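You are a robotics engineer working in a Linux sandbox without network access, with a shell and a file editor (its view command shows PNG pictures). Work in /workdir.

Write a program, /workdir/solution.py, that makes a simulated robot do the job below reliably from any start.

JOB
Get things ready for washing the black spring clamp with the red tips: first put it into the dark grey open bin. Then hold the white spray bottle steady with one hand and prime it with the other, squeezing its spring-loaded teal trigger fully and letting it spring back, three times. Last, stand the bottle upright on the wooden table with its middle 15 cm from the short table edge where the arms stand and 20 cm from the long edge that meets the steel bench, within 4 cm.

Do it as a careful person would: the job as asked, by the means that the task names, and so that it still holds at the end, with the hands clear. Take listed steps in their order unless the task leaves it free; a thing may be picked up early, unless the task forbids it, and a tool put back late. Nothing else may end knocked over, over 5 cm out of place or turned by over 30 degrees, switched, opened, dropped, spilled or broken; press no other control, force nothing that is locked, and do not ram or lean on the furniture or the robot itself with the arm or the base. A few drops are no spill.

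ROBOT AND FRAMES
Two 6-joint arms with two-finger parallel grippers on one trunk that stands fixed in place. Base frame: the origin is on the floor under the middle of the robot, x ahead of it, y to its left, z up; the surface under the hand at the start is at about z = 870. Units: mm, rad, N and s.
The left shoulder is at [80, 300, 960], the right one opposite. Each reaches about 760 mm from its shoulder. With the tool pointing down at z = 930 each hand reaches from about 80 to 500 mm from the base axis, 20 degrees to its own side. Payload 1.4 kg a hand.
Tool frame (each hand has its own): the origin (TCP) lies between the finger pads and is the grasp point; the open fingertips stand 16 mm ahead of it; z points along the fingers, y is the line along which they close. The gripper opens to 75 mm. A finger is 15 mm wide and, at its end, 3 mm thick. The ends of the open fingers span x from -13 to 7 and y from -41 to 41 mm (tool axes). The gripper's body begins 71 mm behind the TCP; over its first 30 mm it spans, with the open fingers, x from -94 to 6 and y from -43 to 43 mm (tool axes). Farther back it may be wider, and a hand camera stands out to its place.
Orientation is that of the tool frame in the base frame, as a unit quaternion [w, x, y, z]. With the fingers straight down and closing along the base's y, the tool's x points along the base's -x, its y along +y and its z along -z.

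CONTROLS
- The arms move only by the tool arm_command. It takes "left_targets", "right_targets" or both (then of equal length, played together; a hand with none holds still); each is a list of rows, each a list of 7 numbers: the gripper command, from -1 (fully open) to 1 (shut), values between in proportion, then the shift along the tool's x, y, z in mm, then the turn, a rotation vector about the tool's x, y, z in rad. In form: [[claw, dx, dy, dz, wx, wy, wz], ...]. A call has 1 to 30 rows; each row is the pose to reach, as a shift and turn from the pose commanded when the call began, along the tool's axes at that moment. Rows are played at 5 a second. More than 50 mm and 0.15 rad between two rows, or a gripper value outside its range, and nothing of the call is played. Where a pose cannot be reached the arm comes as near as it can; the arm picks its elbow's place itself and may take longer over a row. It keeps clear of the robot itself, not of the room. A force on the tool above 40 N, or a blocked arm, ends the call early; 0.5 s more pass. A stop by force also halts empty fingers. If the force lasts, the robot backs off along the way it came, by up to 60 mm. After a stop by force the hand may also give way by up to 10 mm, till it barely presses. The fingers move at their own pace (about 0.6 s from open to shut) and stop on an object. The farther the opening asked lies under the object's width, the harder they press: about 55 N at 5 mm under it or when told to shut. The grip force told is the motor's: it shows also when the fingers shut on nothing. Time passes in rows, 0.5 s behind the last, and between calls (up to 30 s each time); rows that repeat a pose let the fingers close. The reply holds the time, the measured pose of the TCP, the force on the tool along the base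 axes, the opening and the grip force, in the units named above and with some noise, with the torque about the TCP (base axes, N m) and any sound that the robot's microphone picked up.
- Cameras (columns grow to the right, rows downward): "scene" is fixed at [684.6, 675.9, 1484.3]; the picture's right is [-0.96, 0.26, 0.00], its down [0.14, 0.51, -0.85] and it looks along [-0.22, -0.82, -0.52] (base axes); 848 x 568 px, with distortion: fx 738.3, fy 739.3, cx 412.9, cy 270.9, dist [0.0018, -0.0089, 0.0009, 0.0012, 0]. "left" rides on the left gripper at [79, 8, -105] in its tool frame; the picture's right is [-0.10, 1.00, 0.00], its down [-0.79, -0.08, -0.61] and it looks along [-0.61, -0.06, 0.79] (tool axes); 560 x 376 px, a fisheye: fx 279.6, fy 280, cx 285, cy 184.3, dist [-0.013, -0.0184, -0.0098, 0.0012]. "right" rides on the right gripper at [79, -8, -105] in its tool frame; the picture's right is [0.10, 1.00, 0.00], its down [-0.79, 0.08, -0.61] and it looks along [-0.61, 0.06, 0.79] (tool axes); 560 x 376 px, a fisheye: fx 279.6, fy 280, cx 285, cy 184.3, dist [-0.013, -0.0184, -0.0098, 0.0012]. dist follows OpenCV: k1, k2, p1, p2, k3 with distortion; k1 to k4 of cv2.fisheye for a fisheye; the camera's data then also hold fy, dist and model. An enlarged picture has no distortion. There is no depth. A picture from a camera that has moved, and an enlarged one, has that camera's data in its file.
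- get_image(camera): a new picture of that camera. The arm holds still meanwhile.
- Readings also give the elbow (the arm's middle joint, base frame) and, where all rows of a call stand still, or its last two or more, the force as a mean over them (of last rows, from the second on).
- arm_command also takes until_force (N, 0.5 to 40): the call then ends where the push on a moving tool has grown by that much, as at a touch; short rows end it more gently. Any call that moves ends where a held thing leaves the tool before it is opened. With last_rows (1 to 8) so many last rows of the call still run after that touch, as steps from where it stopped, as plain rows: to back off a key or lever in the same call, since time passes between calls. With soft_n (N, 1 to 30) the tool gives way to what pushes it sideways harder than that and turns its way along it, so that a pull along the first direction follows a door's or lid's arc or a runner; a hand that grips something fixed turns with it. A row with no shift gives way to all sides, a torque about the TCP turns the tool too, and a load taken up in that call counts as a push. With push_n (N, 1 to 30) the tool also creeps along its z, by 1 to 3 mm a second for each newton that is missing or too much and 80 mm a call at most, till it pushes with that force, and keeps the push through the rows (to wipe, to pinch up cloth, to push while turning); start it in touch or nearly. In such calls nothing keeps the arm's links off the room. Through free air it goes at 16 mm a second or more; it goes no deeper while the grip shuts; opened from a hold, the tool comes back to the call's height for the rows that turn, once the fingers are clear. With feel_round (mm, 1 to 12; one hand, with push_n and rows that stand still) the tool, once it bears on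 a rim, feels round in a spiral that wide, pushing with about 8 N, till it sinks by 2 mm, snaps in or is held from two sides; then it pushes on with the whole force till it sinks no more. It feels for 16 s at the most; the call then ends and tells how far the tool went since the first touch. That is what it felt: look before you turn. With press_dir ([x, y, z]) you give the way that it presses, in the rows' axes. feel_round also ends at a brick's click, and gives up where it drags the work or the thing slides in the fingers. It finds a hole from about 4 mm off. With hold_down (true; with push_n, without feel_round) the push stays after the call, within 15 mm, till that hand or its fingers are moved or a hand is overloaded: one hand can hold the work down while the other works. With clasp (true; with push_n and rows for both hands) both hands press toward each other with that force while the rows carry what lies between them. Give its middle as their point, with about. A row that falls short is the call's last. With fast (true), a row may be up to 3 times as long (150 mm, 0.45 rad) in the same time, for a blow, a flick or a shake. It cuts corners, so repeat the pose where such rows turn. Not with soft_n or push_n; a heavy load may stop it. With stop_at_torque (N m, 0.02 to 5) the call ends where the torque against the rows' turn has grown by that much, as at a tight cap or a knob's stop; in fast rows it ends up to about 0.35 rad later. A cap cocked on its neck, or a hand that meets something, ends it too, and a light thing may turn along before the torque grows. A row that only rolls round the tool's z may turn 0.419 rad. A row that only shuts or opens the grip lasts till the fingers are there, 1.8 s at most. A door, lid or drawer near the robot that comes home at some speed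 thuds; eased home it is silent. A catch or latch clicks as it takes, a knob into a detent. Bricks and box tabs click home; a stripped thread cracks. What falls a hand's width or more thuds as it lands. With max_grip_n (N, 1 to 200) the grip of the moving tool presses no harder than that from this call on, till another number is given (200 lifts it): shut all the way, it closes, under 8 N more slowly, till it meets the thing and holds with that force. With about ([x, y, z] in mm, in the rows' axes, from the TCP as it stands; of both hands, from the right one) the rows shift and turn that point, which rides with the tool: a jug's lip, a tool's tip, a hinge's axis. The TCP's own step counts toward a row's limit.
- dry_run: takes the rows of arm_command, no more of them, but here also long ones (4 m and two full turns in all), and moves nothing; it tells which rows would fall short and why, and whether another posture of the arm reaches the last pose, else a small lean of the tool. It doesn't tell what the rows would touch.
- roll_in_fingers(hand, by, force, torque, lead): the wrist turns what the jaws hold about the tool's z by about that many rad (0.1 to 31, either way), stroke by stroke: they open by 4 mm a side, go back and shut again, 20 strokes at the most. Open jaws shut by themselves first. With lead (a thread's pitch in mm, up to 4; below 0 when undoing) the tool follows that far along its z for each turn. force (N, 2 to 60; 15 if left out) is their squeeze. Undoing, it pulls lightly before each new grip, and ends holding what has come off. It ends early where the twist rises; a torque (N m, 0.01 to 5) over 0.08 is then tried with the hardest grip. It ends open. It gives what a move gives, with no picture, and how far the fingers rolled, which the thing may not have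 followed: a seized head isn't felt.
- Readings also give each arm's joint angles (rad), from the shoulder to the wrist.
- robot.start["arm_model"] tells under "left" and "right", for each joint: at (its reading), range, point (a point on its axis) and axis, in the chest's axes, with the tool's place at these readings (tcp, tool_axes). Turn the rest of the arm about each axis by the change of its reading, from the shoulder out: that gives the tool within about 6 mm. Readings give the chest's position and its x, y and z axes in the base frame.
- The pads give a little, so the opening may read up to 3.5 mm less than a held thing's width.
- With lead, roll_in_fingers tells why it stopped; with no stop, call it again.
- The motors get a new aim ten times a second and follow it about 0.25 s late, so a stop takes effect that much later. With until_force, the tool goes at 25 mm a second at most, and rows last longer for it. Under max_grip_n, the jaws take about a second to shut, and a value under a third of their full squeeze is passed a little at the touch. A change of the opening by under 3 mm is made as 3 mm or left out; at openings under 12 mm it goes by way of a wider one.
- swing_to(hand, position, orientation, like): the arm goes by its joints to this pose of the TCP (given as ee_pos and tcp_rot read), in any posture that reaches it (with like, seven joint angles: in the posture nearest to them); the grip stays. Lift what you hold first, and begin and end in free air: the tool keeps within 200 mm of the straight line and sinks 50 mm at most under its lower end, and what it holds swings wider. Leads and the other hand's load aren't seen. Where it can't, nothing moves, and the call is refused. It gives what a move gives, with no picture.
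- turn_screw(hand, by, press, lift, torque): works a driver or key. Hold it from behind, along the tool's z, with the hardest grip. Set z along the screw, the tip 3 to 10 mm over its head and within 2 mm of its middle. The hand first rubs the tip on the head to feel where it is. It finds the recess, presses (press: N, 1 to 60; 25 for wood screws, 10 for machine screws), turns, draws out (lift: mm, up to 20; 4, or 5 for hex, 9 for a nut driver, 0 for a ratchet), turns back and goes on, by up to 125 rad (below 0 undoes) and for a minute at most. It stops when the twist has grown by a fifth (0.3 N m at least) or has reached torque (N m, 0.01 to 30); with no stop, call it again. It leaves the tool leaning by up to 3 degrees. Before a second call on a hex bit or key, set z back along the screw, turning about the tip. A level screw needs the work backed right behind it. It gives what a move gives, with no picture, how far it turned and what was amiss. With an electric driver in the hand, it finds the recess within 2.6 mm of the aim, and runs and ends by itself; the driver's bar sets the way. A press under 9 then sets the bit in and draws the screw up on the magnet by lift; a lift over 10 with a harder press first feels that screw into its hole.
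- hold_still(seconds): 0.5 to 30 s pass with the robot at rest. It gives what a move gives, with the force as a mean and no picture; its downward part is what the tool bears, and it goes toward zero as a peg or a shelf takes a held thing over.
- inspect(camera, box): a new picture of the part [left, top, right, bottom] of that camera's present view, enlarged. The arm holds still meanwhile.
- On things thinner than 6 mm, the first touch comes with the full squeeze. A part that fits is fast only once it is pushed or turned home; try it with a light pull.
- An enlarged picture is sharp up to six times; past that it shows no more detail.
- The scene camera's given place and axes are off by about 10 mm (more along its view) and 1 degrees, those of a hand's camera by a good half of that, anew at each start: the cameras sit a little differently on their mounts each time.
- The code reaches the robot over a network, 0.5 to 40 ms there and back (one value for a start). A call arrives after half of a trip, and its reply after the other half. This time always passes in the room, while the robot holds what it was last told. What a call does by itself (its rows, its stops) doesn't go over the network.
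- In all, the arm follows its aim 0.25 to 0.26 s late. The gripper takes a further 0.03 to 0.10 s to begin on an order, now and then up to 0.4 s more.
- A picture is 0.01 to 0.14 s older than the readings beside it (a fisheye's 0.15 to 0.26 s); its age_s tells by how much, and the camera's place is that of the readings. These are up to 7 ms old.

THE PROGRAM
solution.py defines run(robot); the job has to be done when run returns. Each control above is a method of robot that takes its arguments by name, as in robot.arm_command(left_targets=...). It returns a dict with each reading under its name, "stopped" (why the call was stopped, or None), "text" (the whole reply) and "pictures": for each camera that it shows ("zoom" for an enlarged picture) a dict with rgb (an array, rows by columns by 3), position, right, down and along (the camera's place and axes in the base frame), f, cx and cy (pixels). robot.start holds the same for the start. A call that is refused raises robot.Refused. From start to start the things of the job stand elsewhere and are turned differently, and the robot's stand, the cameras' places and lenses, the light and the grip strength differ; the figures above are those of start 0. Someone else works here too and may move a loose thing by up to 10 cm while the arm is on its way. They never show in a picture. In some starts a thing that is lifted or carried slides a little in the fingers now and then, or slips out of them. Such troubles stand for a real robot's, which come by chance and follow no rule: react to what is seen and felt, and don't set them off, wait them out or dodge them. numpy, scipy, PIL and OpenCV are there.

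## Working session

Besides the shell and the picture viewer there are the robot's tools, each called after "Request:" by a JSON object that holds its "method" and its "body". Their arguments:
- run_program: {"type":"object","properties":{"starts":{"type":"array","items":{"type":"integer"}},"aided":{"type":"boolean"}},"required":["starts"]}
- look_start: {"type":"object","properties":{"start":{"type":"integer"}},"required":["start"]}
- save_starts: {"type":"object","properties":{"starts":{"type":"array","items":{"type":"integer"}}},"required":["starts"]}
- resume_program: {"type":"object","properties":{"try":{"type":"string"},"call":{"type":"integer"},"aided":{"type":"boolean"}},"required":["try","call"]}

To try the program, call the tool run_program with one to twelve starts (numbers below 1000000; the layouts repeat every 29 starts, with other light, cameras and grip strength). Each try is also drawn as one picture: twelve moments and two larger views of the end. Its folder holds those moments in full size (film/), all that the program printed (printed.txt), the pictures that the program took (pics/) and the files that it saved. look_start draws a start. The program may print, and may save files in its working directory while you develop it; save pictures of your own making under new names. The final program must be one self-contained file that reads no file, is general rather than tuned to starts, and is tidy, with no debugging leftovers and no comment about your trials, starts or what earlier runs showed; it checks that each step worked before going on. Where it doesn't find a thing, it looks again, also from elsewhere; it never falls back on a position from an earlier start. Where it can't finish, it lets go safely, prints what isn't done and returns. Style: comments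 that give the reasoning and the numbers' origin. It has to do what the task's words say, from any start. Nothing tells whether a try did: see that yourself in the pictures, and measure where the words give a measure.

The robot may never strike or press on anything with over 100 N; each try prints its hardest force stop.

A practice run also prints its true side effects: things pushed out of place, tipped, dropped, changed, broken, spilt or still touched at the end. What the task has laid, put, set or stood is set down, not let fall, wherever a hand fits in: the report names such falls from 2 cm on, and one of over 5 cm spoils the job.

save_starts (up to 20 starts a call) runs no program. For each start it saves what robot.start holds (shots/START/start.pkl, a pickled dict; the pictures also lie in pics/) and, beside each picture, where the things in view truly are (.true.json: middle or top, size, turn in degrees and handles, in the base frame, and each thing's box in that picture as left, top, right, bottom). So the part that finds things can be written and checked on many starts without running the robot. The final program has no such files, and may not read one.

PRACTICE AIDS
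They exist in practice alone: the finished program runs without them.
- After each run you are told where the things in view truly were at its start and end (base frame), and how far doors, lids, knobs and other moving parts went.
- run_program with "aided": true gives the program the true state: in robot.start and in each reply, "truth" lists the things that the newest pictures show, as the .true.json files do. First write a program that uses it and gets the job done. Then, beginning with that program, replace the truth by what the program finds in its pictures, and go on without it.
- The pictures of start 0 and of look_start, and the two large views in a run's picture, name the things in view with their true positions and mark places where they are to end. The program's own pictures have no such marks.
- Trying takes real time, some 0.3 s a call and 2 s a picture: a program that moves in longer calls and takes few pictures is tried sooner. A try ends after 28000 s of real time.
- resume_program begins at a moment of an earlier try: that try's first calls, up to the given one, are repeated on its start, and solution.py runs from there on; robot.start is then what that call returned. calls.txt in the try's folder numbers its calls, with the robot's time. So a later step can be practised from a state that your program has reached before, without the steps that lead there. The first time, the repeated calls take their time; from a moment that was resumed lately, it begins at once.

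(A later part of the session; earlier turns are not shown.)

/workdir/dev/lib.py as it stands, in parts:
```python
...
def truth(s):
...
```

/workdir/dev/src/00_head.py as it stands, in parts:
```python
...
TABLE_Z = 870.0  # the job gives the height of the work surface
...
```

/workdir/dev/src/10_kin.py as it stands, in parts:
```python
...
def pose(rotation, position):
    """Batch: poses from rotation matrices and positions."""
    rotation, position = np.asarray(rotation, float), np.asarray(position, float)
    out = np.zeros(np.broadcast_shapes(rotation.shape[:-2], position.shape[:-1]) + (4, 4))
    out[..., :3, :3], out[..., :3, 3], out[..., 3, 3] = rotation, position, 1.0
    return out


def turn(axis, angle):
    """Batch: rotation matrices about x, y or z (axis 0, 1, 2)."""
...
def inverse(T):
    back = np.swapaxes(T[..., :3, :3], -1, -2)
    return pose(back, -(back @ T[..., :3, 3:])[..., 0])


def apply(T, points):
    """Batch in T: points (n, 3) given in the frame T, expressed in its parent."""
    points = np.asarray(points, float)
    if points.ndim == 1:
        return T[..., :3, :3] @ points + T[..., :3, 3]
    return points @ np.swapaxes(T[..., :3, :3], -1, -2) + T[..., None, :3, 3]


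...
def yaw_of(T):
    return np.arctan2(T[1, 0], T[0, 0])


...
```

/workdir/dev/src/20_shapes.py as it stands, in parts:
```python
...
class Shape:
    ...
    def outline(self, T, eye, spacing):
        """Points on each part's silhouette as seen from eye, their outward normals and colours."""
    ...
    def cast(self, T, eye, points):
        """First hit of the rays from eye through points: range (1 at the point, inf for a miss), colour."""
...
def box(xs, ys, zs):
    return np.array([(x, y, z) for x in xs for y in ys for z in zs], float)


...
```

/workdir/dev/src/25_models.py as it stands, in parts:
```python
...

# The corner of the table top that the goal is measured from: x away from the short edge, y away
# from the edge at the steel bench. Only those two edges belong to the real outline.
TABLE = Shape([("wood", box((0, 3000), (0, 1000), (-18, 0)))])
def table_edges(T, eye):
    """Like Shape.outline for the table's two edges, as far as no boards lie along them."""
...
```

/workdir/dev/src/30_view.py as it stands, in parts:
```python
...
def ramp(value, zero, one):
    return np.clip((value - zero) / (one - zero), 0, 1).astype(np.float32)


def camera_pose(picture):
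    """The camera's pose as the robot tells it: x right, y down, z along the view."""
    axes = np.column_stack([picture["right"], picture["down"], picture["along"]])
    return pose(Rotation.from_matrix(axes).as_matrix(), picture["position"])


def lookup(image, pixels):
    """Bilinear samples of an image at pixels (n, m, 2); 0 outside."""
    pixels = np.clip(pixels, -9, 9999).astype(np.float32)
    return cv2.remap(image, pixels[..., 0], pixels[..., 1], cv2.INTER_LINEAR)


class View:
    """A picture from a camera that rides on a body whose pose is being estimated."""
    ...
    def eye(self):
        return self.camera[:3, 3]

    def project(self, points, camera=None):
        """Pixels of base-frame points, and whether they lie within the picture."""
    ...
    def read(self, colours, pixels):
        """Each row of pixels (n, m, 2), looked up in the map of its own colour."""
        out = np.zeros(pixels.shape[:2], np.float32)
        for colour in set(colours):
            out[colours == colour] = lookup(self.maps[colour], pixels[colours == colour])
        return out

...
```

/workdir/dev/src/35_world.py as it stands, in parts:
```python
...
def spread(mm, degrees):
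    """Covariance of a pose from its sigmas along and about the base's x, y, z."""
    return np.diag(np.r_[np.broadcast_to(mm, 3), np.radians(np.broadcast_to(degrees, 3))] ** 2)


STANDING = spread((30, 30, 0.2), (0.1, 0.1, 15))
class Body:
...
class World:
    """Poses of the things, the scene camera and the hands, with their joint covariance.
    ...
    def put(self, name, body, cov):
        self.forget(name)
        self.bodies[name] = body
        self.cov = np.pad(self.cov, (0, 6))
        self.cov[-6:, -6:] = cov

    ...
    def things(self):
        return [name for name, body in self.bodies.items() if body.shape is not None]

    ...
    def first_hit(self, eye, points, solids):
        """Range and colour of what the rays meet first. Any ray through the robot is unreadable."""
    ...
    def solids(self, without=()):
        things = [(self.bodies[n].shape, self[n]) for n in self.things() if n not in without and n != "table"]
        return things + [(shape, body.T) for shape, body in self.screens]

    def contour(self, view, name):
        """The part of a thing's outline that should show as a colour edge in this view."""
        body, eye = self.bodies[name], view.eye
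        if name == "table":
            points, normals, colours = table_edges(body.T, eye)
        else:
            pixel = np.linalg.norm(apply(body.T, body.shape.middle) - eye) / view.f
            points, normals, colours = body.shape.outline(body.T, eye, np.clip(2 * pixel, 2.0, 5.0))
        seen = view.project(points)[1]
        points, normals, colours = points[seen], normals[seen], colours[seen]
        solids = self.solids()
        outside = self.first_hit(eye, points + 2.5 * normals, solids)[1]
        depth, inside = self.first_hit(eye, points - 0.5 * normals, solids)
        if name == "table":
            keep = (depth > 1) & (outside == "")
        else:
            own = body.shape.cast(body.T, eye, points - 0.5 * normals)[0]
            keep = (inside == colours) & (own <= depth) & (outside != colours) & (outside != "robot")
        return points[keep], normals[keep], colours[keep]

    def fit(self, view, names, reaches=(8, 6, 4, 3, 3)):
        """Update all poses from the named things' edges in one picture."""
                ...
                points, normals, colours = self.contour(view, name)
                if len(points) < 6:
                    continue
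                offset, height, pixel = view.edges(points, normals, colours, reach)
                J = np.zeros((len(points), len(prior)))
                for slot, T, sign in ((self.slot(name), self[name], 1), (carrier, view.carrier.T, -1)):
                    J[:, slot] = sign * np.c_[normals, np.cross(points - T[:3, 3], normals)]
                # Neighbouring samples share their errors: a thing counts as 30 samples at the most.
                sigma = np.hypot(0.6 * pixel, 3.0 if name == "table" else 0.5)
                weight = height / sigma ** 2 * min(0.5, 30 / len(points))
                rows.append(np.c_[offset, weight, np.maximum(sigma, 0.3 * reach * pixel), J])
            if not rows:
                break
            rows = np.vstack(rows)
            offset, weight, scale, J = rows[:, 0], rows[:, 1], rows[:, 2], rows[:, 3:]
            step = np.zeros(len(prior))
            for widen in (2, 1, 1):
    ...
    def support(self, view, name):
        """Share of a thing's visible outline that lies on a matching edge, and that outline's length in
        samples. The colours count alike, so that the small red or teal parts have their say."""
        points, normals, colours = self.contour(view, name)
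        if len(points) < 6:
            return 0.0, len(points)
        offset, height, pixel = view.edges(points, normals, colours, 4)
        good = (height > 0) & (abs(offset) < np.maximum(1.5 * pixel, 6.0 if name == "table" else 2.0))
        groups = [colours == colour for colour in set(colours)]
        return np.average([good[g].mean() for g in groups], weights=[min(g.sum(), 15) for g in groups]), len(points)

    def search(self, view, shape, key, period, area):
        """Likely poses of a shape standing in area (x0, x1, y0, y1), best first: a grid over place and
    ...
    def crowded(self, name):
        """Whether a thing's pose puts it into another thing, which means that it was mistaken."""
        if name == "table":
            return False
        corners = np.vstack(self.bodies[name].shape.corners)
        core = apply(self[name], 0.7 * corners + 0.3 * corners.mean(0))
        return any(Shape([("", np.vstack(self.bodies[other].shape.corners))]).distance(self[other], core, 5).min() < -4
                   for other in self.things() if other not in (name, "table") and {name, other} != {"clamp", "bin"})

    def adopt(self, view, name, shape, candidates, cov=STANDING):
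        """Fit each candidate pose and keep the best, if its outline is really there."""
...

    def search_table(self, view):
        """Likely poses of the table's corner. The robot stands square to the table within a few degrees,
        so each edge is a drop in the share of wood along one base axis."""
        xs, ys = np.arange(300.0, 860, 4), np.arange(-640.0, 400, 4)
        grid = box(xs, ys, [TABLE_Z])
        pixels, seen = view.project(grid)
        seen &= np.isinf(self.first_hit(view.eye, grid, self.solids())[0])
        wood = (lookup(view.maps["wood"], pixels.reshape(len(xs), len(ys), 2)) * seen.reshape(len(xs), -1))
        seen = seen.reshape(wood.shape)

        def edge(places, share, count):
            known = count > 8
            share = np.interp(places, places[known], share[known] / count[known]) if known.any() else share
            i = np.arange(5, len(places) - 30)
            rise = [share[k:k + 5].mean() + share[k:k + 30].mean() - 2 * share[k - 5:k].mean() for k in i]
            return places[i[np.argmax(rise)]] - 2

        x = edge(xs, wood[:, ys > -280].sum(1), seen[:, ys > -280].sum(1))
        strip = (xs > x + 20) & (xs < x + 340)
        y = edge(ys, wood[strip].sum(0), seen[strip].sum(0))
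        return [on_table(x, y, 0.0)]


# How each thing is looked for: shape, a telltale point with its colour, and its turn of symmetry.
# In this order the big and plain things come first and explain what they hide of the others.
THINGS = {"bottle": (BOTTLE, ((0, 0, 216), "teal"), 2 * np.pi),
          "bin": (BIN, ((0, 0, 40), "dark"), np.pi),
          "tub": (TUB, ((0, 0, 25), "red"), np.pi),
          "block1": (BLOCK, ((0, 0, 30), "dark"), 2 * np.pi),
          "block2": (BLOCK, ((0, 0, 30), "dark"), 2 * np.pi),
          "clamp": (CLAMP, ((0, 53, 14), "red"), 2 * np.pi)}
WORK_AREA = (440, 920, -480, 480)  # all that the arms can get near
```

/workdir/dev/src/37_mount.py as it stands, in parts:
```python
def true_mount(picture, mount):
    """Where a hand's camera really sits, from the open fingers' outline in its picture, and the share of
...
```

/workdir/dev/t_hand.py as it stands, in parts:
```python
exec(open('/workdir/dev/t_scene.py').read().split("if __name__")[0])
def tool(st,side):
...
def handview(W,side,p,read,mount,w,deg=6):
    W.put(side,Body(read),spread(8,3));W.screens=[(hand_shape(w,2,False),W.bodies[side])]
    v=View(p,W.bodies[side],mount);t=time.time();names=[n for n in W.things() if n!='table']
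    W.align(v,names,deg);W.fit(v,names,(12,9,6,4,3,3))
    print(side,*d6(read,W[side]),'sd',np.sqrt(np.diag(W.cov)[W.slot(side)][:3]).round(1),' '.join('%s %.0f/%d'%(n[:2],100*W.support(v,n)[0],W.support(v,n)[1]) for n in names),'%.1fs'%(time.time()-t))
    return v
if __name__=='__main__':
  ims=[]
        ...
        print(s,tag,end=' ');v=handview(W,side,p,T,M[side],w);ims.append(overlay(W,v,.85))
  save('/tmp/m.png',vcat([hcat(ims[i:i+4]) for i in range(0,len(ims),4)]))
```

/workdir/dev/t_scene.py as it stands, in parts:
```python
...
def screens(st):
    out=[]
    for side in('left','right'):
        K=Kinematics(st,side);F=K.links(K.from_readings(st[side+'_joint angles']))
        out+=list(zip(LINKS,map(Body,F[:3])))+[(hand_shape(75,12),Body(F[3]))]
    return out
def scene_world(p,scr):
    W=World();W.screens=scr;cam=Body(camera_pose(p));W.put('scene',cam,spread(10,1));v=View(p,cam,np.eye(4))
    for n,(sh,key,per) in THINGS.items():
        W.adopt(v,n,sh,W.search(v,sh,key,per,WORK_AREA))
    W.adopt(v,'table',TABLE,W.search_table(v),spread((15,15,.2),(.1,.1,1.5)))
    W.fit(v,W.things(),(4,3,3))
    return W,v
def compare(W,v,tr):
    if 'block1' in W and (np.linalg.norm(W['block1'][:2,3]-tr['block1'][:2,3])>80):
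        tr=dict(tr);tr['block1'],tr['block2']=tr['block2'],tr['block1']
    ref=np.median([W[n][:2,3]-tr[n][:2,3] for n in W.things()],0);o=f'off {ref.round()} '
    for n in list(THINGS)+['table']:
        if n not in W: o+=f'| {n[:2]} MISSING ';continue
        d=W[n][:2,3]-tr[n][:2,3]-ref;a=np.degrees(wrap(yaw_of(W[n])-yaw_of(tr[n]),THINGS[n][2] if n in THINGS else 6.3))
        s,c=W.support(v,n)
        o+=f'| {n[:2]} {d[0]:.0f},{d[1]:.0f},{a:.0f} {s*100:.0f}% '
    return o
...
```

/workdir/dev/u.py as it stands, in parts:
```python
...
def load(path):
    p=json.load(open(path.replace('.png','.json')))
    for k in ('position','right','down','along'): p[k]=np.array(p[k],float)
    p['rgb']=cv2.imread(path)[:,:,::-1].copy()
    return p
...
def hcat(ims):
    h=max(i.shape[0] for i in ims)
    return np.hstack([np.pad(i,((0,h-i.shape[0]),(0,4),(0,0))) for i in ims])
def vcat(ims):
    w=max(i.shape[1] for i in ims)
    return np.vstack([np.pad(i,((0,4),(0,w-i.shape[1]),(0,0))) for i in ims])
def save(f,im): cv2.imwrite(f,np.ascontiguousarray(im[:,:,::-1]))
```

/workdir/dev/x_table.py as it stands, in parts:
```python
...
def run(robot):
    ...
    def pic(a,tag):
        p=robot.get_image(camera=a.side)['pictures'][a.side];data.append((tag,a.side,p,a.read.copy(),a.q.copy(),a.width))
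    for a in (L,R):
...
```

Request:
{"method": "run_program", "body": {"starts": [58,60,62,67,68,72,78,84]}}

```text
start 58: the program ran to its end; ended at 14 s after 9 calls; force stops 0; side effects: none; picture: runs/011_start58/film.png
truly, at the start (base frame, mm): spring clamp middle [675.0, 61.0, 879.0], turned 20.0 degrees; parts bin middle [515.0, -19.0, 910.0], turned 97.0 degrees; spray bottle middle [668.0, -170.0, 1005.0], turned 0.0 degrees; spray bottle trigger middle [631.0, -170.0, 1095.0], turned to -0.0 degrees (shut 0.0, open 20.0); work table middle [2000.0, 90.0, 435.0], turned 0.0 degrees; hold-down block middle [560.0, 145.0, 900.0], turned 10.0 degrees; routing jig middle [570.0, 505.0, 895.0], turned -2.0 degrees; hold-down block middle [750.0, 230.0, 900.0], turned 170.0 degrees; wood screw middle [812.0, -285.0, 873.0], turned 30.0 degrees; hex key middle [819.0, -386.0, 872.0], turned 0.0 degrees; hex nut middle [820.0, -320.0, 874.0], turned 20.0 degrees; hex nut middle [817.0, -250.0, 874.0], turned 0.0 degrees; parts tub middle [795.0, 120.0, 895.0], turned 3.0 degrees; wood screw middle [825.0, -410.0, 873.0], turned 4.0 degrees
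truly, at the end (base frame, mm): spring clamp middle [675.0, 61.0, 879.0], turned 20.0 degrees; parts bin middle [515.0, -19.0, 910.0], turned 97.0 degrees; spray bottle middle [668.0, -170.0, 1005.0], turned 0.0 degrees; spray bottle trigger middle [631.0, -170.0, 1095.0], turned to -0.0 degrees (shut 0.0, open 20.0); work table middle [2000.0, 90.0, 435.0], turned 0.0 degrees; hold-down block middle [560.0, 145.0, 900.0], turned 10.0 degrees; hold-down block middle [750.0, 230.0, 900.0], turned 170.0 degrees; routing jig middle [570.0, 505.0, 895.0], turned -2.0 degrees; parts tub middle [795.0, 120.0, 895.0], turned 3.0 degrees; hex key middle [819.0, -386.0, 872.0], turned 0.0 degrees; wood screw middle [825.0, -410.0, 873.0], turned 4.0 degrees
truly, parts that move: spray bottle trigger turns from 0 (shut) to 20 (open) degrees: -0 at the start, -0 to -0 on the way, -0 at the end

start 60: the program ran to its end; ended at 14 s after 9 calls; force stops 0; side effects: none; picture: runs/011_start60/film.png
truly, at the start (base frame, mm): spring clamp middle [739.0, 220.0, 879.0], turned 80.0 degrees; parts bin middle [655.0, 3.0, 910.0], turned 5.0 degrees; spray bottle middle [668.0, -120.0, 1005.0], turned 0.0 degrees; spray bottle trigger middle [631.0, -120.0, 1095.0], turned to -0.0 degrees (shut 0.0, open 20.0); work table middle [2000.0, 140.0, 435.0], turned 0.0 degrees; hold-down block middle [608.0, 225.0, 900.0], turned 10.0 degrees; routing jig middle [570.0, 555.0, 895.0], turned -2.0 degrees; hold-down block middle [798.0, 310.0, 900.0], turned 170.0 degrees; hex key middle [819.0, -336.0, 872.0], turned 0.0 degrees; wood screw middle [812.0, -235.0, 873.0], turned 30.0 degrees; hex nut middle [820.0, -270.0, 874.0], turned 20.0 degrees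; hex nut middle [817.0, -200.0, 874.0], turned 0.0 degrees; wood screw middle [825.0, -360.0, 873.0], turned 4.0 degrees
truly, at the end (base frame, mm): spring clamp middle [739.0, 220.0, 879.0], turned 80.0 degrees; parts bin middle [655.0, 3.0, 910.0], turned 5.0 degrees; spray bottle middle [668.0, -120.0, 1005.0], turned 0.0 degrees; spray bottle trigger middle [631.0, -120.0, 1095.0], turned to -0.0 degrees (shut 0.0, open 20.0); work table middle [2000.0, 140.0, 435.0], turned 0.0 degrees; hold-down block middle [608.0, 225.0, 900.0], turned 10.0 degrees; hold-down block middle [798.0, 310.0, 900.0], turned 170.0 degrees; routing jig middle [570.0, 555.0, 895.0], turned -2.0 degrees; parts tub middle [843.0, 200.0, 895.0], turned 3.0 degrees; hex key middle [819.0, -336.0, 872.0], turned 0.0 degrees; wood screw middle [825.0, -360.0, 873.0], turned 4.0 degrees
truly, parts that move: spray bottle trigger turns from 0 (shut) to 20 (open) degrees: -0 at the start, -0 to -0 on the way, -0 at the end

start 62: the program ran to its end; ended at 14 s after 9 calls; force stops 0; side effects: none; picture: runs/011_start62/film.png
truly, at the start (base frame, mm): spring clamp middle [741.0, 270.0, 879.0], turned 80.0 degrees; parts bin middle [674.0, 130.0, 910.0], turned 3.0 degrees; spray bottle middle [668.0, -70.0, 1005.0], turned 0.0 degrees; spray bottle trigger middle [631.0, -70.0, 1095.0], turned to -0.0 degrees (shut 0.0, open 20.0); work table middle [2000.0, 190.0, 435.0], turned 0.0 degrees; hold-down block middle [610.0, 275.0, 900.0], turned 10.0 degrees; routing jig middle [570.0, 605.0, 895.0], turned -2.0 degrees; hold-down block middle [800.0, 360.0, 900.0], turned 170.0 degrees; hex key middle [819.0, -286.0, 872.0], turned 0.0 degrees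; hex nut middle [820.0, -220.0, 874.0], turned 20.0 degrees; wood screw middle [812.0, -185.0, 873.0], turned 30.0 degrees; hex nut middle [817.0, -150.0, 874.0], turned 0.0 degrees; parts tub middle [845.0, 250.0, 895.0], turned 3.0 degrees
truly, at the end (base frame, mm): spring clamp middle [741.0, 270.0, 879.0], turned 80.0 degrees; parts bin middle [674.0, 130.0, 910.0], turned 3.0 degrees; spray bottle middle [668.0, -70.0, 1005.0], turned 0.0 degrees; spray bottle trigger middle [631.0, -70.0, 1095.0], turned to -0.0 degrees (shut 0.0, open 20.0); work table middle [2000.0, 190.0, 435.0], turned 0.0 degrees; hold-down block middle [610.0, 275.0, 900.0], turned 10.0 degrees; hold-down block middle [800.0, 360.0, 900.0], turned 170.0 degrees; parts tub middle [845.0, 250.0, 895.0], turned 3.0 degrees; routing jig middle [570.0, 605.0, 895.0], turned -2.0 degrees
truly, parts that move: spray bottle trigger turns from 0 (shut) to 20 (open) degrees: -0 at the start, -0 to -0 on the way, -0 at the end

start 67: the program ran to its end; ended at 14 s after 9 calls; force stops 0; side effects: none; picture: runs/011_start67/film.png
truly, at the start (base frame, mm): spring clamp middle [741.0, 264.0, 879.0], turned 80.0 degrees; parts bin middle [575.0, 37.0, 910.0], turned -129.0 degrees; spray bottle middle [718.0, -120.0, 1005.0], turned 0.0 degrees; spray bottle trigger middle [681.0, -120.0, 1095.0], turned to -0.0 degrees (shut 0.0, open 20.0); work table middle [2050.0, 140.0, 435.0], turned 0.0 degrees; hold-down block middle [610.0, 269.0, 900.0], turned 10.0 degrees; routing jig middle [620.0, 555.0, 895.0], turned -2.0 degrees; hold-down block middle [800.0, 354.0, 900.0], turned 170.0 degrees
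truly, at the end (base frame, mm): spring clamp middle [741.0, 264.0, 879.0], turned 80.0 degrees; parts bin middle [575.0, 37.0, 910.0], turned -129.0 degrees; spray bottle middle [718.0, -120.0, 1005.0], turned 0.0 degrees; spray bottle trigger middle [681.0, -120.0, 1095.0], turned to -0.0 degrees (shut 0.0, open 20.0); work table middle [2050.0, 140.0, 435.0], turned 0.0 degrees; hold-down block middle [610.0, 269.0, 900.0], turned 10.0 degrees; hold-down block middle [800.0, 354.0, 900.0], turned 170.0 degrees; routing jig middle [620.0, 555.0, 895.0], turned -2.0 degrees; parts tub middle [845.0, 244.0, 895.0], turned 3.0 degrees
truly, parts that move: spray bottle trigger turns from 0 (shut) to 20 (open) degrees: -0 at the start, -0 to -0 on the way, -0 at the end

start 68: the program ran to its end; ended at 14 s after 9 calls; force stops 0; side effects: none; picture: runs/011_start68/film.png
truly, at the start (base frame, mm): spring clamp middle [684.0, 140.0, 879.0], turned 7.0 degrees; parts bin middle [525.0, 12.0, 910.0], turned 92.0 degrees; spray bottle middle [668.0, -70.0, 1005.0], turned 0.0 degrees; spray bottle trigger middle [631.0, -70.0, 1095.0], turned to -0.0 degrees (shut 0.0, open 20.0); work table middle [2000.0, 190.0, 435.0], turned 0.0 degrees; hold-down block middle [569.0, 236.0, 900.0], turned 10.0 degrees; hold-down block middle [750.0, 316.0, 900.0], turned 170.0 degrees; routing jig middle [570.0, 605.0, 895.0], turned -2.0 degrees; parts tub middle [795.0, 206.0, 895.0], turned 3.0 degrees; hex key middle [819.0, -286.0, 872.0], turned 0.0 degrees; wood screw middle [825.0, -310.0, 873.0], turned 4.0 degrees; hex nut middle [820.0, -220.0, 874.0], turned 20.0 degrees; wood screw middle [812.0, -185.0, 873.0], turned 30.0 degrees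; hex nut middle [817.0, -150.0, 874.0], turned 0.0 degrees
truly, at the end (base frame, mm): spring clamp middle [684.0, 140.0, 879.0], turned 7.0 degrees; parts bin middle [525.0, 12.0, 910.0], turned 92.0 degrees; spray bottle middle [668.0, -70.0, 1005.0], turned 0.0 degrees; spray bottle trigger middle [631.0, -70.0, 1095.0], turned to -0.0 degrees (shut 0.0, open 20.0); work table middle [2000.0, 190.0, 435.0], turned 0.0 degrees; hold-down block middle [569.0, 236.0, 900.0], turned 10.0 degrees; hold-down block middle [750.0, 316.0, 900.0], turned 170.0 degrees; parts tub middle [795.0, 206.0, 895.0], turned 3.0 degrees; routing jig middle [570.0, 605.0, 895.0], turned -2.0 degrees; hex key middle [819.0, -286.0, 872.0], turned 0.0 degrees
truly, parts that move: spray bottle trigger turns from 0 (shut) to 20 (open) degrees: -0 at the start, -0 to -0 on the way, -0 at the end

start 72: the program ran to its end; ended at 14 s after 9 calls; force stops 0; side effects: none; picture: runs/011_start72/film.png
truly, at the start (base frame, mm): spring clamp middle [806.0, 223.0, 879.0], turned -3.0 degrees; parts bin middle [613.0, 85.0, 910.0], turned -170.0 degrees; spray bottle middle [768.0, -20.0, 1005.0], turned 0.0 degrees; spray bottle trigger middle [731.0, -20.0, 1095.0], turned to -0.0 degrees (shut 0.0, open 20.0); work table middle [2100.0, 240.0, 435.0], turned 0.0 degrees; hold-down block middle [660.0, 288.0, 900.0], turned 10.0 degrees
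truly, at the end (base frame, mm): spring clamp middle [806.0, 223.0, 879.0], turned -3.0 degrees; parts bin middle [613.0, 85.0, 910.0], turned -170.0 degrees; spray bottle middle [768.0, -20.0, 1005.0], turned 0.0 degrees; spray bottle trigger middle [731.0, -20.0, 1095.0], turned to -0.0 degrees (shut 0.0, open 20.0); work table middle [2100.0, 240.0, 435.0], turned 0.0 degrees; hold-down block middle [660.0, 288.0, 900.0], turned 10.0 degrees; hold-down block middle [850.0, 373.0, 900.0], turned 170.0 degrees; parts tub middle [895.0, 263.0, 895.0], turned 3.0 degrees
truly, parts that move: spray bottle trigger turns from 0 (shut) to 20 (open) degrees: -0 at the start, -0 to -0 on the way, -0 at the end

start 78: the program ran to its end; ended at 14 s after 9 calls; force stops 0; side effects: none; picture: runs/011_start78/film.png
truly, at the start (base frame, mm): spring clamp middle [741.0, 130.0, 879.0], turned 80.0 degrees; parts bin middle [599.0, -39.0, 910.0], turned 4.0 degrees; spray bottle middle [718.0, -170.0, 1005.0], turned 0.0 degrees; spray bottle trigger middle [681.0, -170.0, 1095.0], turned to -0.0 degrees (shut 0.0, open 20.0); work table middle [2050.0, 90.0, 435.0], turned 0.0 degrees; hold-down block middle [610.0, 135.0, 900.0], turned 10.0 degrees; routing jig middle [620.0, 505.0, 895.0], turned -2.0 degrees; hold-down block middle [800.0, 220.0, 900.0], turned 170.0 degrees
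truly, at the end (base frame, mm): spring clamp middle [741.0, 130.0, 879.0], turned 80.0 degrees; parts bin middle [599.0, -39.0, 910.0], turned 4.0 degrees; spray bottle middle [718.0, -170.0, 1005.0], turned 0.0 degrees; spray bottle trigger middle [681.0, -170.0, 1095.0], turned to -0.0 degrees (shut 0.0, open 20.0); work table middle [2050.0, 90.0, 435.0], turned 0.0 degrees; hold-down block middle [610.0, 135.0, 900.0], turned 10.0 degrees; routing jig middle [620.0, 505.0, 895.0], turned -2.0 degrees; hold-down block middle [800.0, 220.0, 900.0], turned 170.0 degrees; parts tub middle [845.0, 110.0, 895.0], turned 3.0 degrees
truly, parts that move: spray bottle trigger turns from 0 (shut) to 20 (open) degrees: -0 at the start, -0 to -0 on the way, -0 at the end

start 84: the program ran to its end; ended at 14 s after 9 calls; force stops 0; side effects: none; picture: runs/011_start84/film.png
truly, at the start (base frame, mm): spring clamp middle [694.0, 340.0, 879.0], turned -126.0 degrees; parts bin middle [691.0, 73.0, 910.0], turned 52.0 degrees; spray bottle middle [668.0, -120.0, 1005.0], turned 0.0 degrees; spray bottle trigger middle [631.0, -120.0, 1095.0], turned to -0.0 degrees (shut 0.0, open 20.0); work table middle [2000.0, 140.0, 435.0], turned 0.0 degrees; hold-down block middle [645.0, 225.0, 900.0], turned 10.0 degrees; routing jig middle [570.0, 555.0, 895.0], turned -2.0 degrees; hex key middle [819.0, -336.0, 872.0], turned 0.0 degrees; hex nut middle [817.0, -200.0, 874.0], turned 0.0 degrees; hold-down block middle [835.0, 310.0, 900.0], turned 170.0 degrees
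truly, at the end (base frame, mm): spring clamp middle [694.0, 340.0, 879.0], turned -126.0 degrees; parts bin middle [691.0, 73.0, 910.0], turned 52.0 degrees; spray bottle middle [668.0, -120.0, 1005.0], turned 0.0 degrees; spray bottle trigger middle [631.0, -120.0, 1095.0], turned to -0.0 degrees (shut 0.0, open 20.0); work table middle [2000.0, 140.0, 435.0], turned 0.0 degrees; hold-down block middle [645.0, 225.0, 900.0], turned 10.0 degrees; routing jig middle [570.0, 555.0, 895.0], turned -2.0 degrees; hold-down block middle [835.0, 310.0, 900.0], turned 170.0 degrees; parts tub middle [880.0, 200.0, 895.0], turned 3.0 degrees; hex key middle [819.0, -336.0, 872.0], turned 0.0 degrees
truly, parts that move: spray bottle trigger turns from 0 (shut) to 20 (open) degrees: -0 at the start, -0 to -0 on the way, -0 at the end
```

```bash
cd /workdir
cat > dev/t_table.py <<'E'
exec(open('/workdir/dev/t_hand.py').read().split("if __name__")[0])
import os
def prep(s):
    f=f'/tmp/prep{s}.pkl'
    st,D=pickle.load(open(f'/workdir/runs/011_start{s}/data.pkl','rb'))
    W=World();W.screens=screens(st);p=st['pictures']['scene'];cam=Body(camera_pose(p));W.put('scene',cam,spread(10,1));v=View(p,cam,np.eye(4))
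    if os.path.exists(f):
        Ts,cov=pickle.load(open(f,'rb'));cam.T=Ts['scene']
        for n,T in Ts.items():
            if n!='scene': W.put(n,Body(T,THINGS[n][0]),STANDING)
        W.cov=cov
    else:
        for n,(sh,key,per) in THINGS.items(): W.adopt(v,n,sh,W.search(v,sh,key,per,WORK_AREA))
        W.fit(v,W.things(),(4,3,3));pickle.dump(({n:b.T for n,b in W.bodies.items()},W.cov),open(f,'wb'))
    M={};V={'scene':v}
    for tag,side,p,T,q,w in D:
        if tag=='start': M[side]=true_mount(p,inverse(T)@camera_pose(p))[0];continue
        v=handview(W,side,p,T,M[side],w);v.carrier=Body(v.carrier.T);v.solids=[(sh,U) for sh,U in W.solids()];V[tag]=v
    return W,V
if __name__=='__main__':
  ims=[]
  for s in map(int,sys.argv[1:]):
    print(s);W,V=prep(s);tr=truth(s);print('off',(W['bottle']-tr['bottle'])[:2,3].round(1),(W['bin']-tr['bin'])[:2,3].round(1))
    row=[]
    for tag in('r0','r1'):
        xs,ys=np.arange(340,900,2.),np.arange(-560,100,2.);g=box(xs,ys,[TABLE_Z]);px,seen=V[tag].project(g)
        im=lookup(V[tag].rgb,px.reshape(len(xs),len(ys),2))*seen.reshape(len(xs),-1,1);im=np.ascontiguousarray(im[::-1,::-1].astype(np.uint8))
        c=tr['table'][:2,3];cv2.circle(im,(int((100-c[1])/2),int((900-c[0])/2)),3,(0,255,0),1);row.append(im)
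    ims.append(hcat(row))
  save('/tmp/m.png',vcat([hcat(ims[i:i+2]) for i in range(0,len(ims),2)]))
E
export OMP_NUM_THREADS=1; rm -f /tmp/m.png; python3 dev/t_table.py 58 60 62 67 68 72 78 84
```

```text
Traceback (most recent call last):
  File "/workdir/dev/t_table.py", line 1, in <module>
    exec(open('/workdir/dev/t_hand.py').read().split("if __name__")[0])
    ~~~~^^^^^^^^^^^^^^^^^^^^^^^^^^^^^^^^^^^^^^^^^^^^^^^^^^^^^^^^^^^^^^^
  File "<string>", line 1
    exec(open('/workdir/dev/t_scene.py').read().split("
                                                      ^
SyntaxError: unterminated string literal (detected at line 1)
```

View /tmp/m.png

```text
The path /tmp/m.png does not exist. Please provide a valid path.
```

```bash
cd /workdir; sed -i '1s/.*/exec(open("\/workdir\/dev\/t_hand.py").read().rsplit("if __name__",1)[0])/' dev/t_table.py; export OMP_NUM_THREADS=1; rm -f /tmp/m.png; python3 dev/t_table.py 58 60 62 67 68 72 78 84
```

```text
58
right [4.9 0.  5. ] [-2.3 -3.1 -1.6] sd [6.5 5.9 1.6] bo 0/0 bi 95/343 tu 96/121 bl 100/32 cl 100/18 0.2s
right [ 4.4 -5.7  4.1] [-1.2 -4.1 -1.8] sd [5.5 4.8 1.4] bo 96/134 bi 90/193 tu 96/114 bl 100/16 cl 95/22 0.2s
left [ 3.7  7.3 -2.9] [-1.3  2.  -0.6] sd [4.5 4.  1. ] bo 61/234 bi 86/341 tu 97/137 bl 99/126 cl 94/116 0.3s
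off [8.1 0.7] [5.7 3.5]
60
right [ 6.4  1.2 -0.1] [-1.2 -2.3  1.1] sd [5.6 5.6 1.3] bo 100/38 bi 88/191 tu 94/51 bl 100/64 bl 100/54 cl 88/39 0.2s
right [ 3.3 -2.3 -1.2] [-0.5 -2.6  0.8] sd [4.9 4.6 1.1] bo 91/225 bi 97/128 tu 91/46 bl 100/30 bl 100/35 cl 0/0 0.2s
left [ 5.   7.  -1.4] [ 0.9  2.3 -2.3] sd [5.4 4.1 1. ] bo 54/215 bi 98/255 tu 94/133 bl 98/115 bl 100/38 cl 73/126 0.3s
off [8.7 0.1] [9.  0.6]
62
right [ 5.2 -0.9  0.3] [ 1.4 -1.9 -1.9] sd [6.5 5.8 1.8] bo 100/67 bi 98/191 tu 64/28 bl 100/28 bl 98/44 cl 0/0 0.2s
right [ 3.9 -1.2 -2.2] [ 1.3 -1.4 -1.8] sd [5.6 4.7 1.2] bo 87/269 bi 97/110 tu 72/25 bl 100/21 bl 100/7 cl 0/0 0.2s
left [ 2.4  6.7 -7.4] [ 1.9  3.1 -1.5] sd [4.6 4.1 0.8] bo 73/186 bi 100/343 tu 100/94 bl 100/34 bl 96/116 cl 73/98 0.3s
off [6.3 1.3] [4.7 3.6]
67
right [ 5.2  6.3 -4.2] [ 0.9  1.4 -2.7] sd [5.6 5.6 1.5] bo 0/0 bi 97/229 tu 91/47 bl 88/48 bl 98/53 cl 63/33 0.2s
right [ 1.1  8.8 -5.1] [-0.1  1.6 -2.2] sd [4.8 4.6 1.5] bo 87/92 bi 96/211 tu 96/91 bl 75/8 bl 97/36 cl 0/2 0.2s
left [2.8 9.1 5.3] [ 0.1 -2.2 -0.6] sd [5.2 4.1 0.9] bo 77/118 bi 99/363 tu 97/115 bl 100/110 bl 100/47 cl 88/118 0.2s
off [9.2 6.8] [6.5 8.1]
68
right [-1.9 -0.3 -7.9] [-0.7  4.4  0.5] sd [5.6 5.6 1.3] bo 56/57 bi 93/312 tu 98/103 bl 100/40 bl 100/57 cl 100/24 0.2s
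right [-1.1  8.1 -8.6] [-2.4  4.   1. ] sd [4.8 4.6 1.2] bo 77/262 bi 90/181 tu 88/94 bl 100/6 bl 96/47 cl 100/13 0.2s
left [-5.7  6.9 -0.9] [0.1 1.8 0.4] sd [5.5 4.1 0.9] bo 71/210 bi 95/404 tu 84/164 bl 96/125 bl 100/51 cl 87/123 0.3s
off [2.2 3.4] [-1.2  2.5]
72
right [ 3.7 -0.9 -5.4] [ 0.7  1.3 -1.7] sd [5.6 5.7 1.6] bo 92/39 bi 61/221 tu 97/61 bl 97/32 bl 93/44 cl 0/0 0.2s
right [ 1.1  3.4 -7.3] [ 0.2  1.5 -1.5] sd [4.9 4.7 1.4] bo 89/221 bi 84/147 tu 99/81 bl 100/8 bl 97/34 cl 100/8 0.2s
left [-0.9  5.7  2.1] [ 0.1 -1.3 -2.1] sd [5.3 4.1 0.9] bo 88/24 bi 92/375 tu 98/100 bl 99/101 bl 100/36 cl 94/110 0.3s
off [5.7 6. ] [3.  5.9]
78
right [ 4.8 -2.6 -2.7] [0.8 1.9 0.7] sd [6.5 5.8 1.4] bo 0/0 bi 99/204 tu 89/35 bl 98/57 bl 100/51 cl 34/23 0.2s
right [ 1.9 -0.9 -3.2] [-0.4  2.3  1.1] sd [5.5 4.7 1.5] bo 96/74 bi 100/204 tu 94/68 bl 100/35 bl 90/31 cl 0/0 0.2s
left [-0.5  9.7 -4. ] [ 2.4  3.6 -3.2] sd [4.5 4.1 1. ] bo 65/204 bi 99/316 tu 92/130 bl 99/72 bl 99/101 cl 77/119 0.2s
off [7.4 0.1] [4.2 1.4]
84
right [-5.5 -3.7 -0.6] [-2.  -0.7  3.5] sd [6.5 6.2 1.6] bo 87/47 bi 94/213 tu 92/40 bl 100/37 bl 100/56 cl 100/28 0.2s
right [-1.1 -3.6 -1.7] [-2.1 -1.4  3.2] sd [5.5 4.9 1. ] bo 90/285 bi 99/154 tu 76/41 bl 100/23 bl 88/40 cl 10/10 0.2s
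left [-3.   1.9  5. ] [-2.1 -3.2 -0.1] sd [4.4 4.  0.8] bo 73/272 bi 93/268 tu 88/143 bl 100/50 bl 100/103 cl 76/132 0.2s
off [ 1.6 -0.3] [0.9 2. ]
```

View /tmp/m.png

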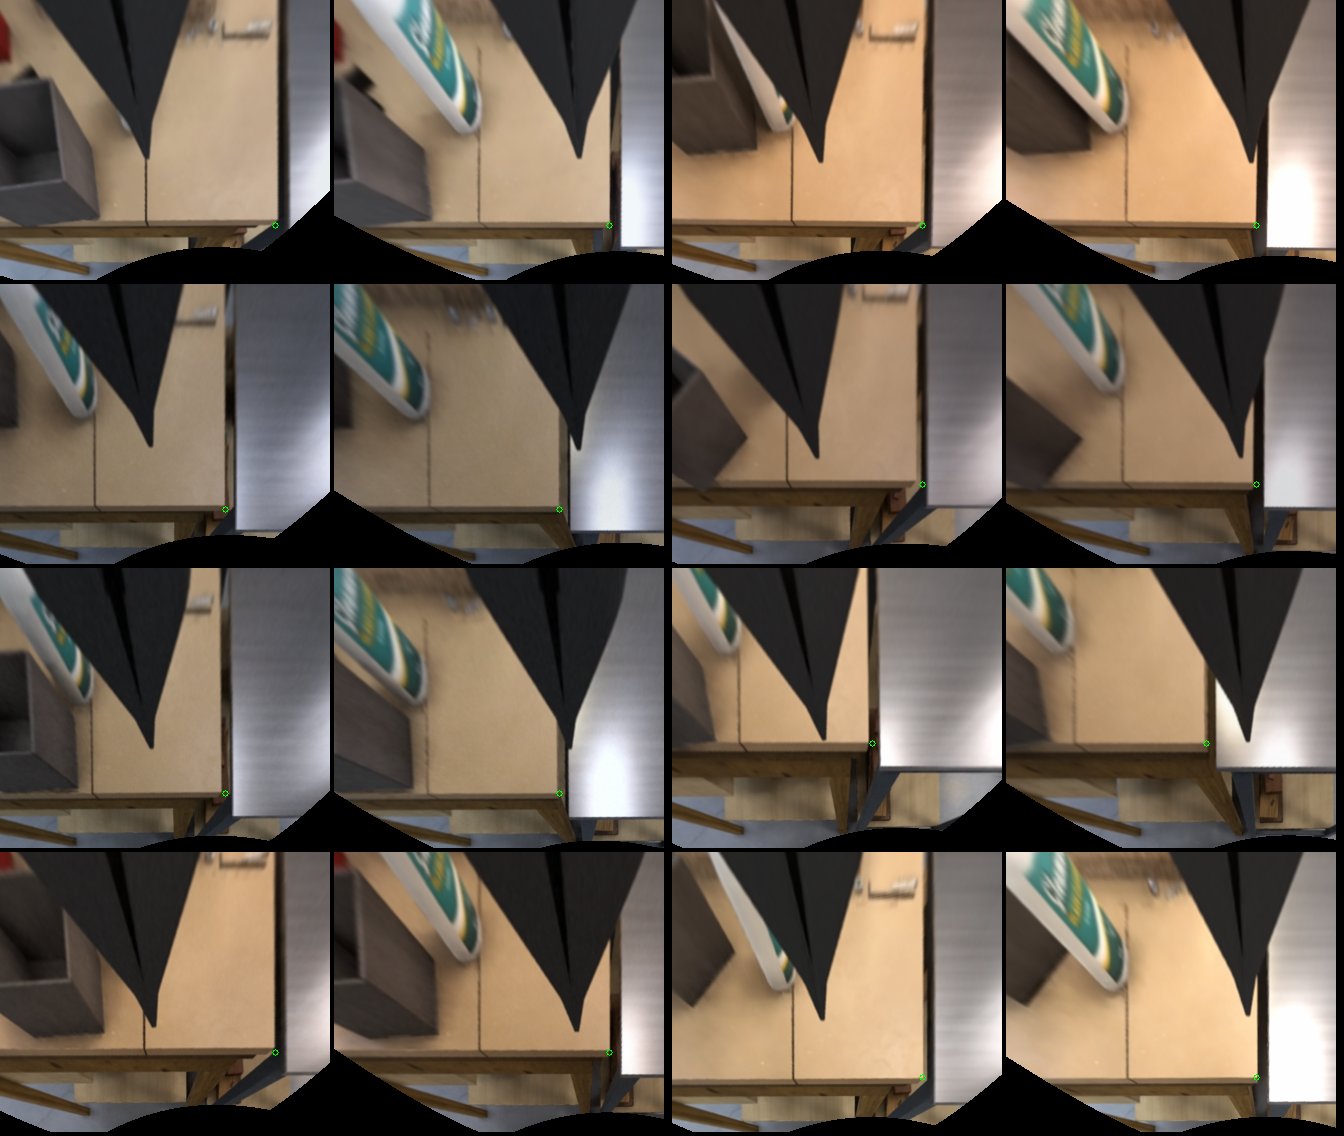

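```bash
cd /workdir; python3 - <<'E'
p='dev/src/35_world.py';s=open(p).read()
a=s.index('    def search_table(self, view):');b=s.index('# How each thing is looked for')
s=s[:a].rstrip()+'\n\n\n'+s[b:]
s=s.replace(''' for n in self.things() if n not in without and n != "table"]''',''' for n in self.things() if n not in without]''')
s=s.replace('''        if name == "table":
            points, normals, colours = table_edges(body.T, eye)
        else:
            pixel = np.linalg.norm(apply(body.T, body.shape.middle) - eye) / view.f
            points, normals, colours = body.shape.outline(body.T, eye, np.clip(2 * pixel, 2.0, 5.0))
''','''        pixel = np.linalg.norm(apply(body.T, body.shape.middle) - eye) / view.f
        points, normals, colours = body.shape.outline(body.T, eye, np.clip(2 * pixel, 2.0, 5.0))
''')
s=s.replace('''        if name == "table":
            keep = (depth > 1) & (outside == "")
        else:
            own = body.shape.cast(body.T, eye, points - 0.5 * normals)[0]
            keep = (inside == colours) & (own <= depth) & (outside != colours) & (outside != "robot")
''','''        own = body.shape.cast(body.T, eye, points - 0.5 * normals)[0]
        keep = (inside == colours) & (own <= depth) & (outside != colours) & (outside != "robot")
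''')
s=s.replace('np.hypot(0.6 * pixel, 3.0 if name == "table" else 0.5)','np.hypot(0.6 * pixel, 0.5)')
s=s.replace('''        good = (height > 0) & (abs(offset) < np.maximum(1.5 * pixel, 6.0 if name == "table" else 2.0))
        groups = [colours == colour for colour in set(colours)]
        return np.average([good[g].mean() for g in groups], weights=[min(g.sum(), 15) for g in groups]), len(points)
''','''        good = (height > 0) & (abs(offset) < np.maximum(1.5 * pixel, 2.0))
        # The same colour on both sides, as of the bottle before a white wall, says little either way.
        across = points[:, None] + np.multiply.outer(pixel, (-3, 3))[..., None] * normals[:, None]
        say = np.where(~good & (view.read(colours, view.project(across)[0]).min(1) > 0.5), 0.3, 1)
        groups = [colours == colour for colour in set(colours)]
        shares = [good[g].sum() / say[g].sum() for g in groups]
        return np.average(shares, weights=[min(say[g].sum(), 15) for g in groups]), len(points)
''')
s=s.replace('''        if name == "table":
            return False
        corners''','''        corners''').replace('if other not in (name, "table") and','if other != name and')
open(p,'w').write(s)
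p='dev/src/25_models.py';s=open(p).read()
s=s[:s.index('# The corner of the table top')].rstrip()+'\n'
open(p,'w').write(s)
p='dev/t_scene.py';s=open(p).read()
s=s.replace("    W.adopt(v,'table',TABLE,W.search_table(v),spread((15,15,.2),(.1,.1,1.5)))\n","").replace("list(THINGS)+['table']","list(THINGS)")
open(p,'w').write(s)
E
cat > dev/src/36_table.py <<'E'


def table_corner(world, view):
    """Pose of the table's corner between the short edge and the bench edge (x and y point onto the table)
    in a picture from above it, and how clear the fainter of the two edges is, 0 to 1."""
    cell, thickness, found = 2.0, 18.0, []
    xs, ys = np.arange(340, 900, cell), np.arange(-640, 60, cell)

    def mean(image, axis, first, last):
        """Mean of the cells from first to last mm further along an axis."""
        steps = np.arange(round(first / cell), round(last / cell) + 1)
        return np.mean([np.roll(image, -step, axis) for step in steps], axis=0)

    for yaw in np.radians(np.arange(-4, 4.1, 1)):  # the robot stands about square to the table
        grid = box(xs, ys, [TABLE_Z]) @ turn(2, yaw).T
        pixels, seen = view.project(grid)
        seen[seen] = np.isinf(world.first_hit(view.eye, grid[seen], world.solids())[0])
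        pixels, seen = pixels.reshape(len(xs), -1, 2), seen.reshape(len(xs), -1)
        light, wood = np.log(lookup(view.rgb[..., 1], pixels) + 10), lookup(view.maps["wood"], pixels) * seen
        drops = [ramp(mean(light, axis, 2, 4) - mean(light, axis, -4, -2), 0.04, 0.5) * (mean(seen, axis, -6, 6) == 1)
                 for axis in (0, 1)]
        # At the short edge it gets darker twice: onto the board's side, and under the board.
        height = view.eye[2] - TABLE_Z
        lower = np.round((xs - (xs - view.eye[0]) * thickness / (height + thickness) - xs[0]) / cell).astype(int)
        short = mean(wood, 0, 4, 60) * (drops[0] + drops[0][np.maximum(lower, 0)]) / 2
        # Beyond the bench edge no wood follows, as it does beyond the slots in the top.
        long = mean(wood, 1, 4, 30) * mean(seen - wood, 1, -60, -10) * drops[1]
        short, long = mean(short, 1, 0, 240), mean(long, 0, 0, 240)
        i, j = np.unravel_index(np.argmax((short + long)[:-130, :-130]), short.shape - np.array(130))
        found.append((short[i, j] + long[i, j], min(short[i, j], long[i, j]), pose(turn(2, yaw), grid[i * len(ys) + j])))
    _, clarity, corner = max(found, key=lambda entry: entry[0])
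    return corner, clarity
E
python3 - <<'E'
p='/workdir/dev/t_table.py';s=open(p).read()
s=s.replace("v.solids=[(sh,U) for sh,U in W.solids()];V[tag]=v","V[tag]=v\n        if side=='right':\n            t=time.time();C,cl=table_corner(W,v);tr=truth(s);print('   CORNER',tag,(C-tr['table']-W['bin']+tr['bin'])[:2,3].round(),np.degrees(yaw_of(C)).round(),round(cl,2),round(time.time()-t,1))")
open(p,'w').write(s)
E
export OMP_NUM_THREADS=1; python3 dev/t_table.py 58 60 62 67 68 72 78 84 | grep -E "CORNER|left|Error|line"
```

```text
   CORNER r0 [ 0. -4.] 0.0 0.89 2.9
   CORNER r1 [-3. -8.] 0.0 0.82 2.4
left [ 3.7  7.3 -2.9] [-1.3  2.  -0.6] sd [4.5 4.  1. ] bo 72/234 bi 86/341 tu 97/137 bl 100/126 cl 94/116 0.2s
   CORNER r0 [-10.  -2.] -1.0 0.91 2.3
   CORNER r1 [-9. -1.] -1.0 0.45 2.3
left [ 5.   7.  -1.4] [ 0.9  2.3 -2.3] sd [5.4 4.1 1. ] bo 63/215 bi 99/255 tu 94/133 bl 98/115 bl 100/38 cl 74/126 0.3s
   CORNER r0 [-2. -7.] 0.0 0.89 2.2
   CORNER r1 [ -2. -21.] 0.0 0.42 2.1
left [ 2.4  6.7 -7.4] [ 1.9  3.1 -1.5] sd [4.6 4.1 0.8] bo 82/186 bi 100/343 tu 100/94 bl 100/34 bl 99/116 cl 82/98 0.2s
   CORNER r0 [ -1. -12.] 1.0 0.77 2.1
   CORNER r1 [ -5. -10.] 0.0 0.23 2.3
left [2.8 9.1 5.3] [ 0.1 -2.2 -0.6] sd [5.2 4.1 0.9] bo 87/118 bi 99/363 tu 97/115 bl 100/110 bl 100/47 cl 90/118 0.2s
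   CORNER r0 [ 4. -1.] 1.0 0.95 2.2
   CORNER r1 [ 1. -3.] 0.0 0.33 2.4
left [-5.7  6.9 -0.9] [0.1 1.8 0.4] sd [5.5 4.1 0.9] bo 82/210 bi 95/404 tu 84/164 bl 97/125 bl 100/51 cl 88/123 0.3s
   CORNER r0 [-2. -5.] 0.0 0.75 1.9
   CORNER r1 [-3. -8.] 0.0 0.26 1.9
left [-0.9  5.7  2.1] [ 0.1 -1.3 -2.1] sd [5.3 4.1 0.9] bo 96/24 bi 94/375 tu 98/100 bl 99/101 bl 100/36 cl 94/110 0.2s
   CORNER r0 [-1. -1.] 0.0 0.9 2.3
   CORNER r1 [-3. -9.] 0.0 0.54 2.1
left [-0.5  9.7 -4. ] [ 2.4  3.6 -3.2] sd [4.5 4.1 1. ] bo 78/204 bi 99/316 tu 92/130 bl 99/72 bl 100/101 cl 81/119 0.2s
   CORNER r0 [-1. -5.] 0.0 0.95 2.0
   CORNER r1 [-2. -4.] 0.0 0.46 2.0
left [-3.   1.9  5. ] [-2.1 -3.2 -0.1] sd [4.4 4.  0.8] bo 84/272 bi 93/268 tu 88/143 bl 100/50 bl 100/103 cl 77/132 0.2s
```

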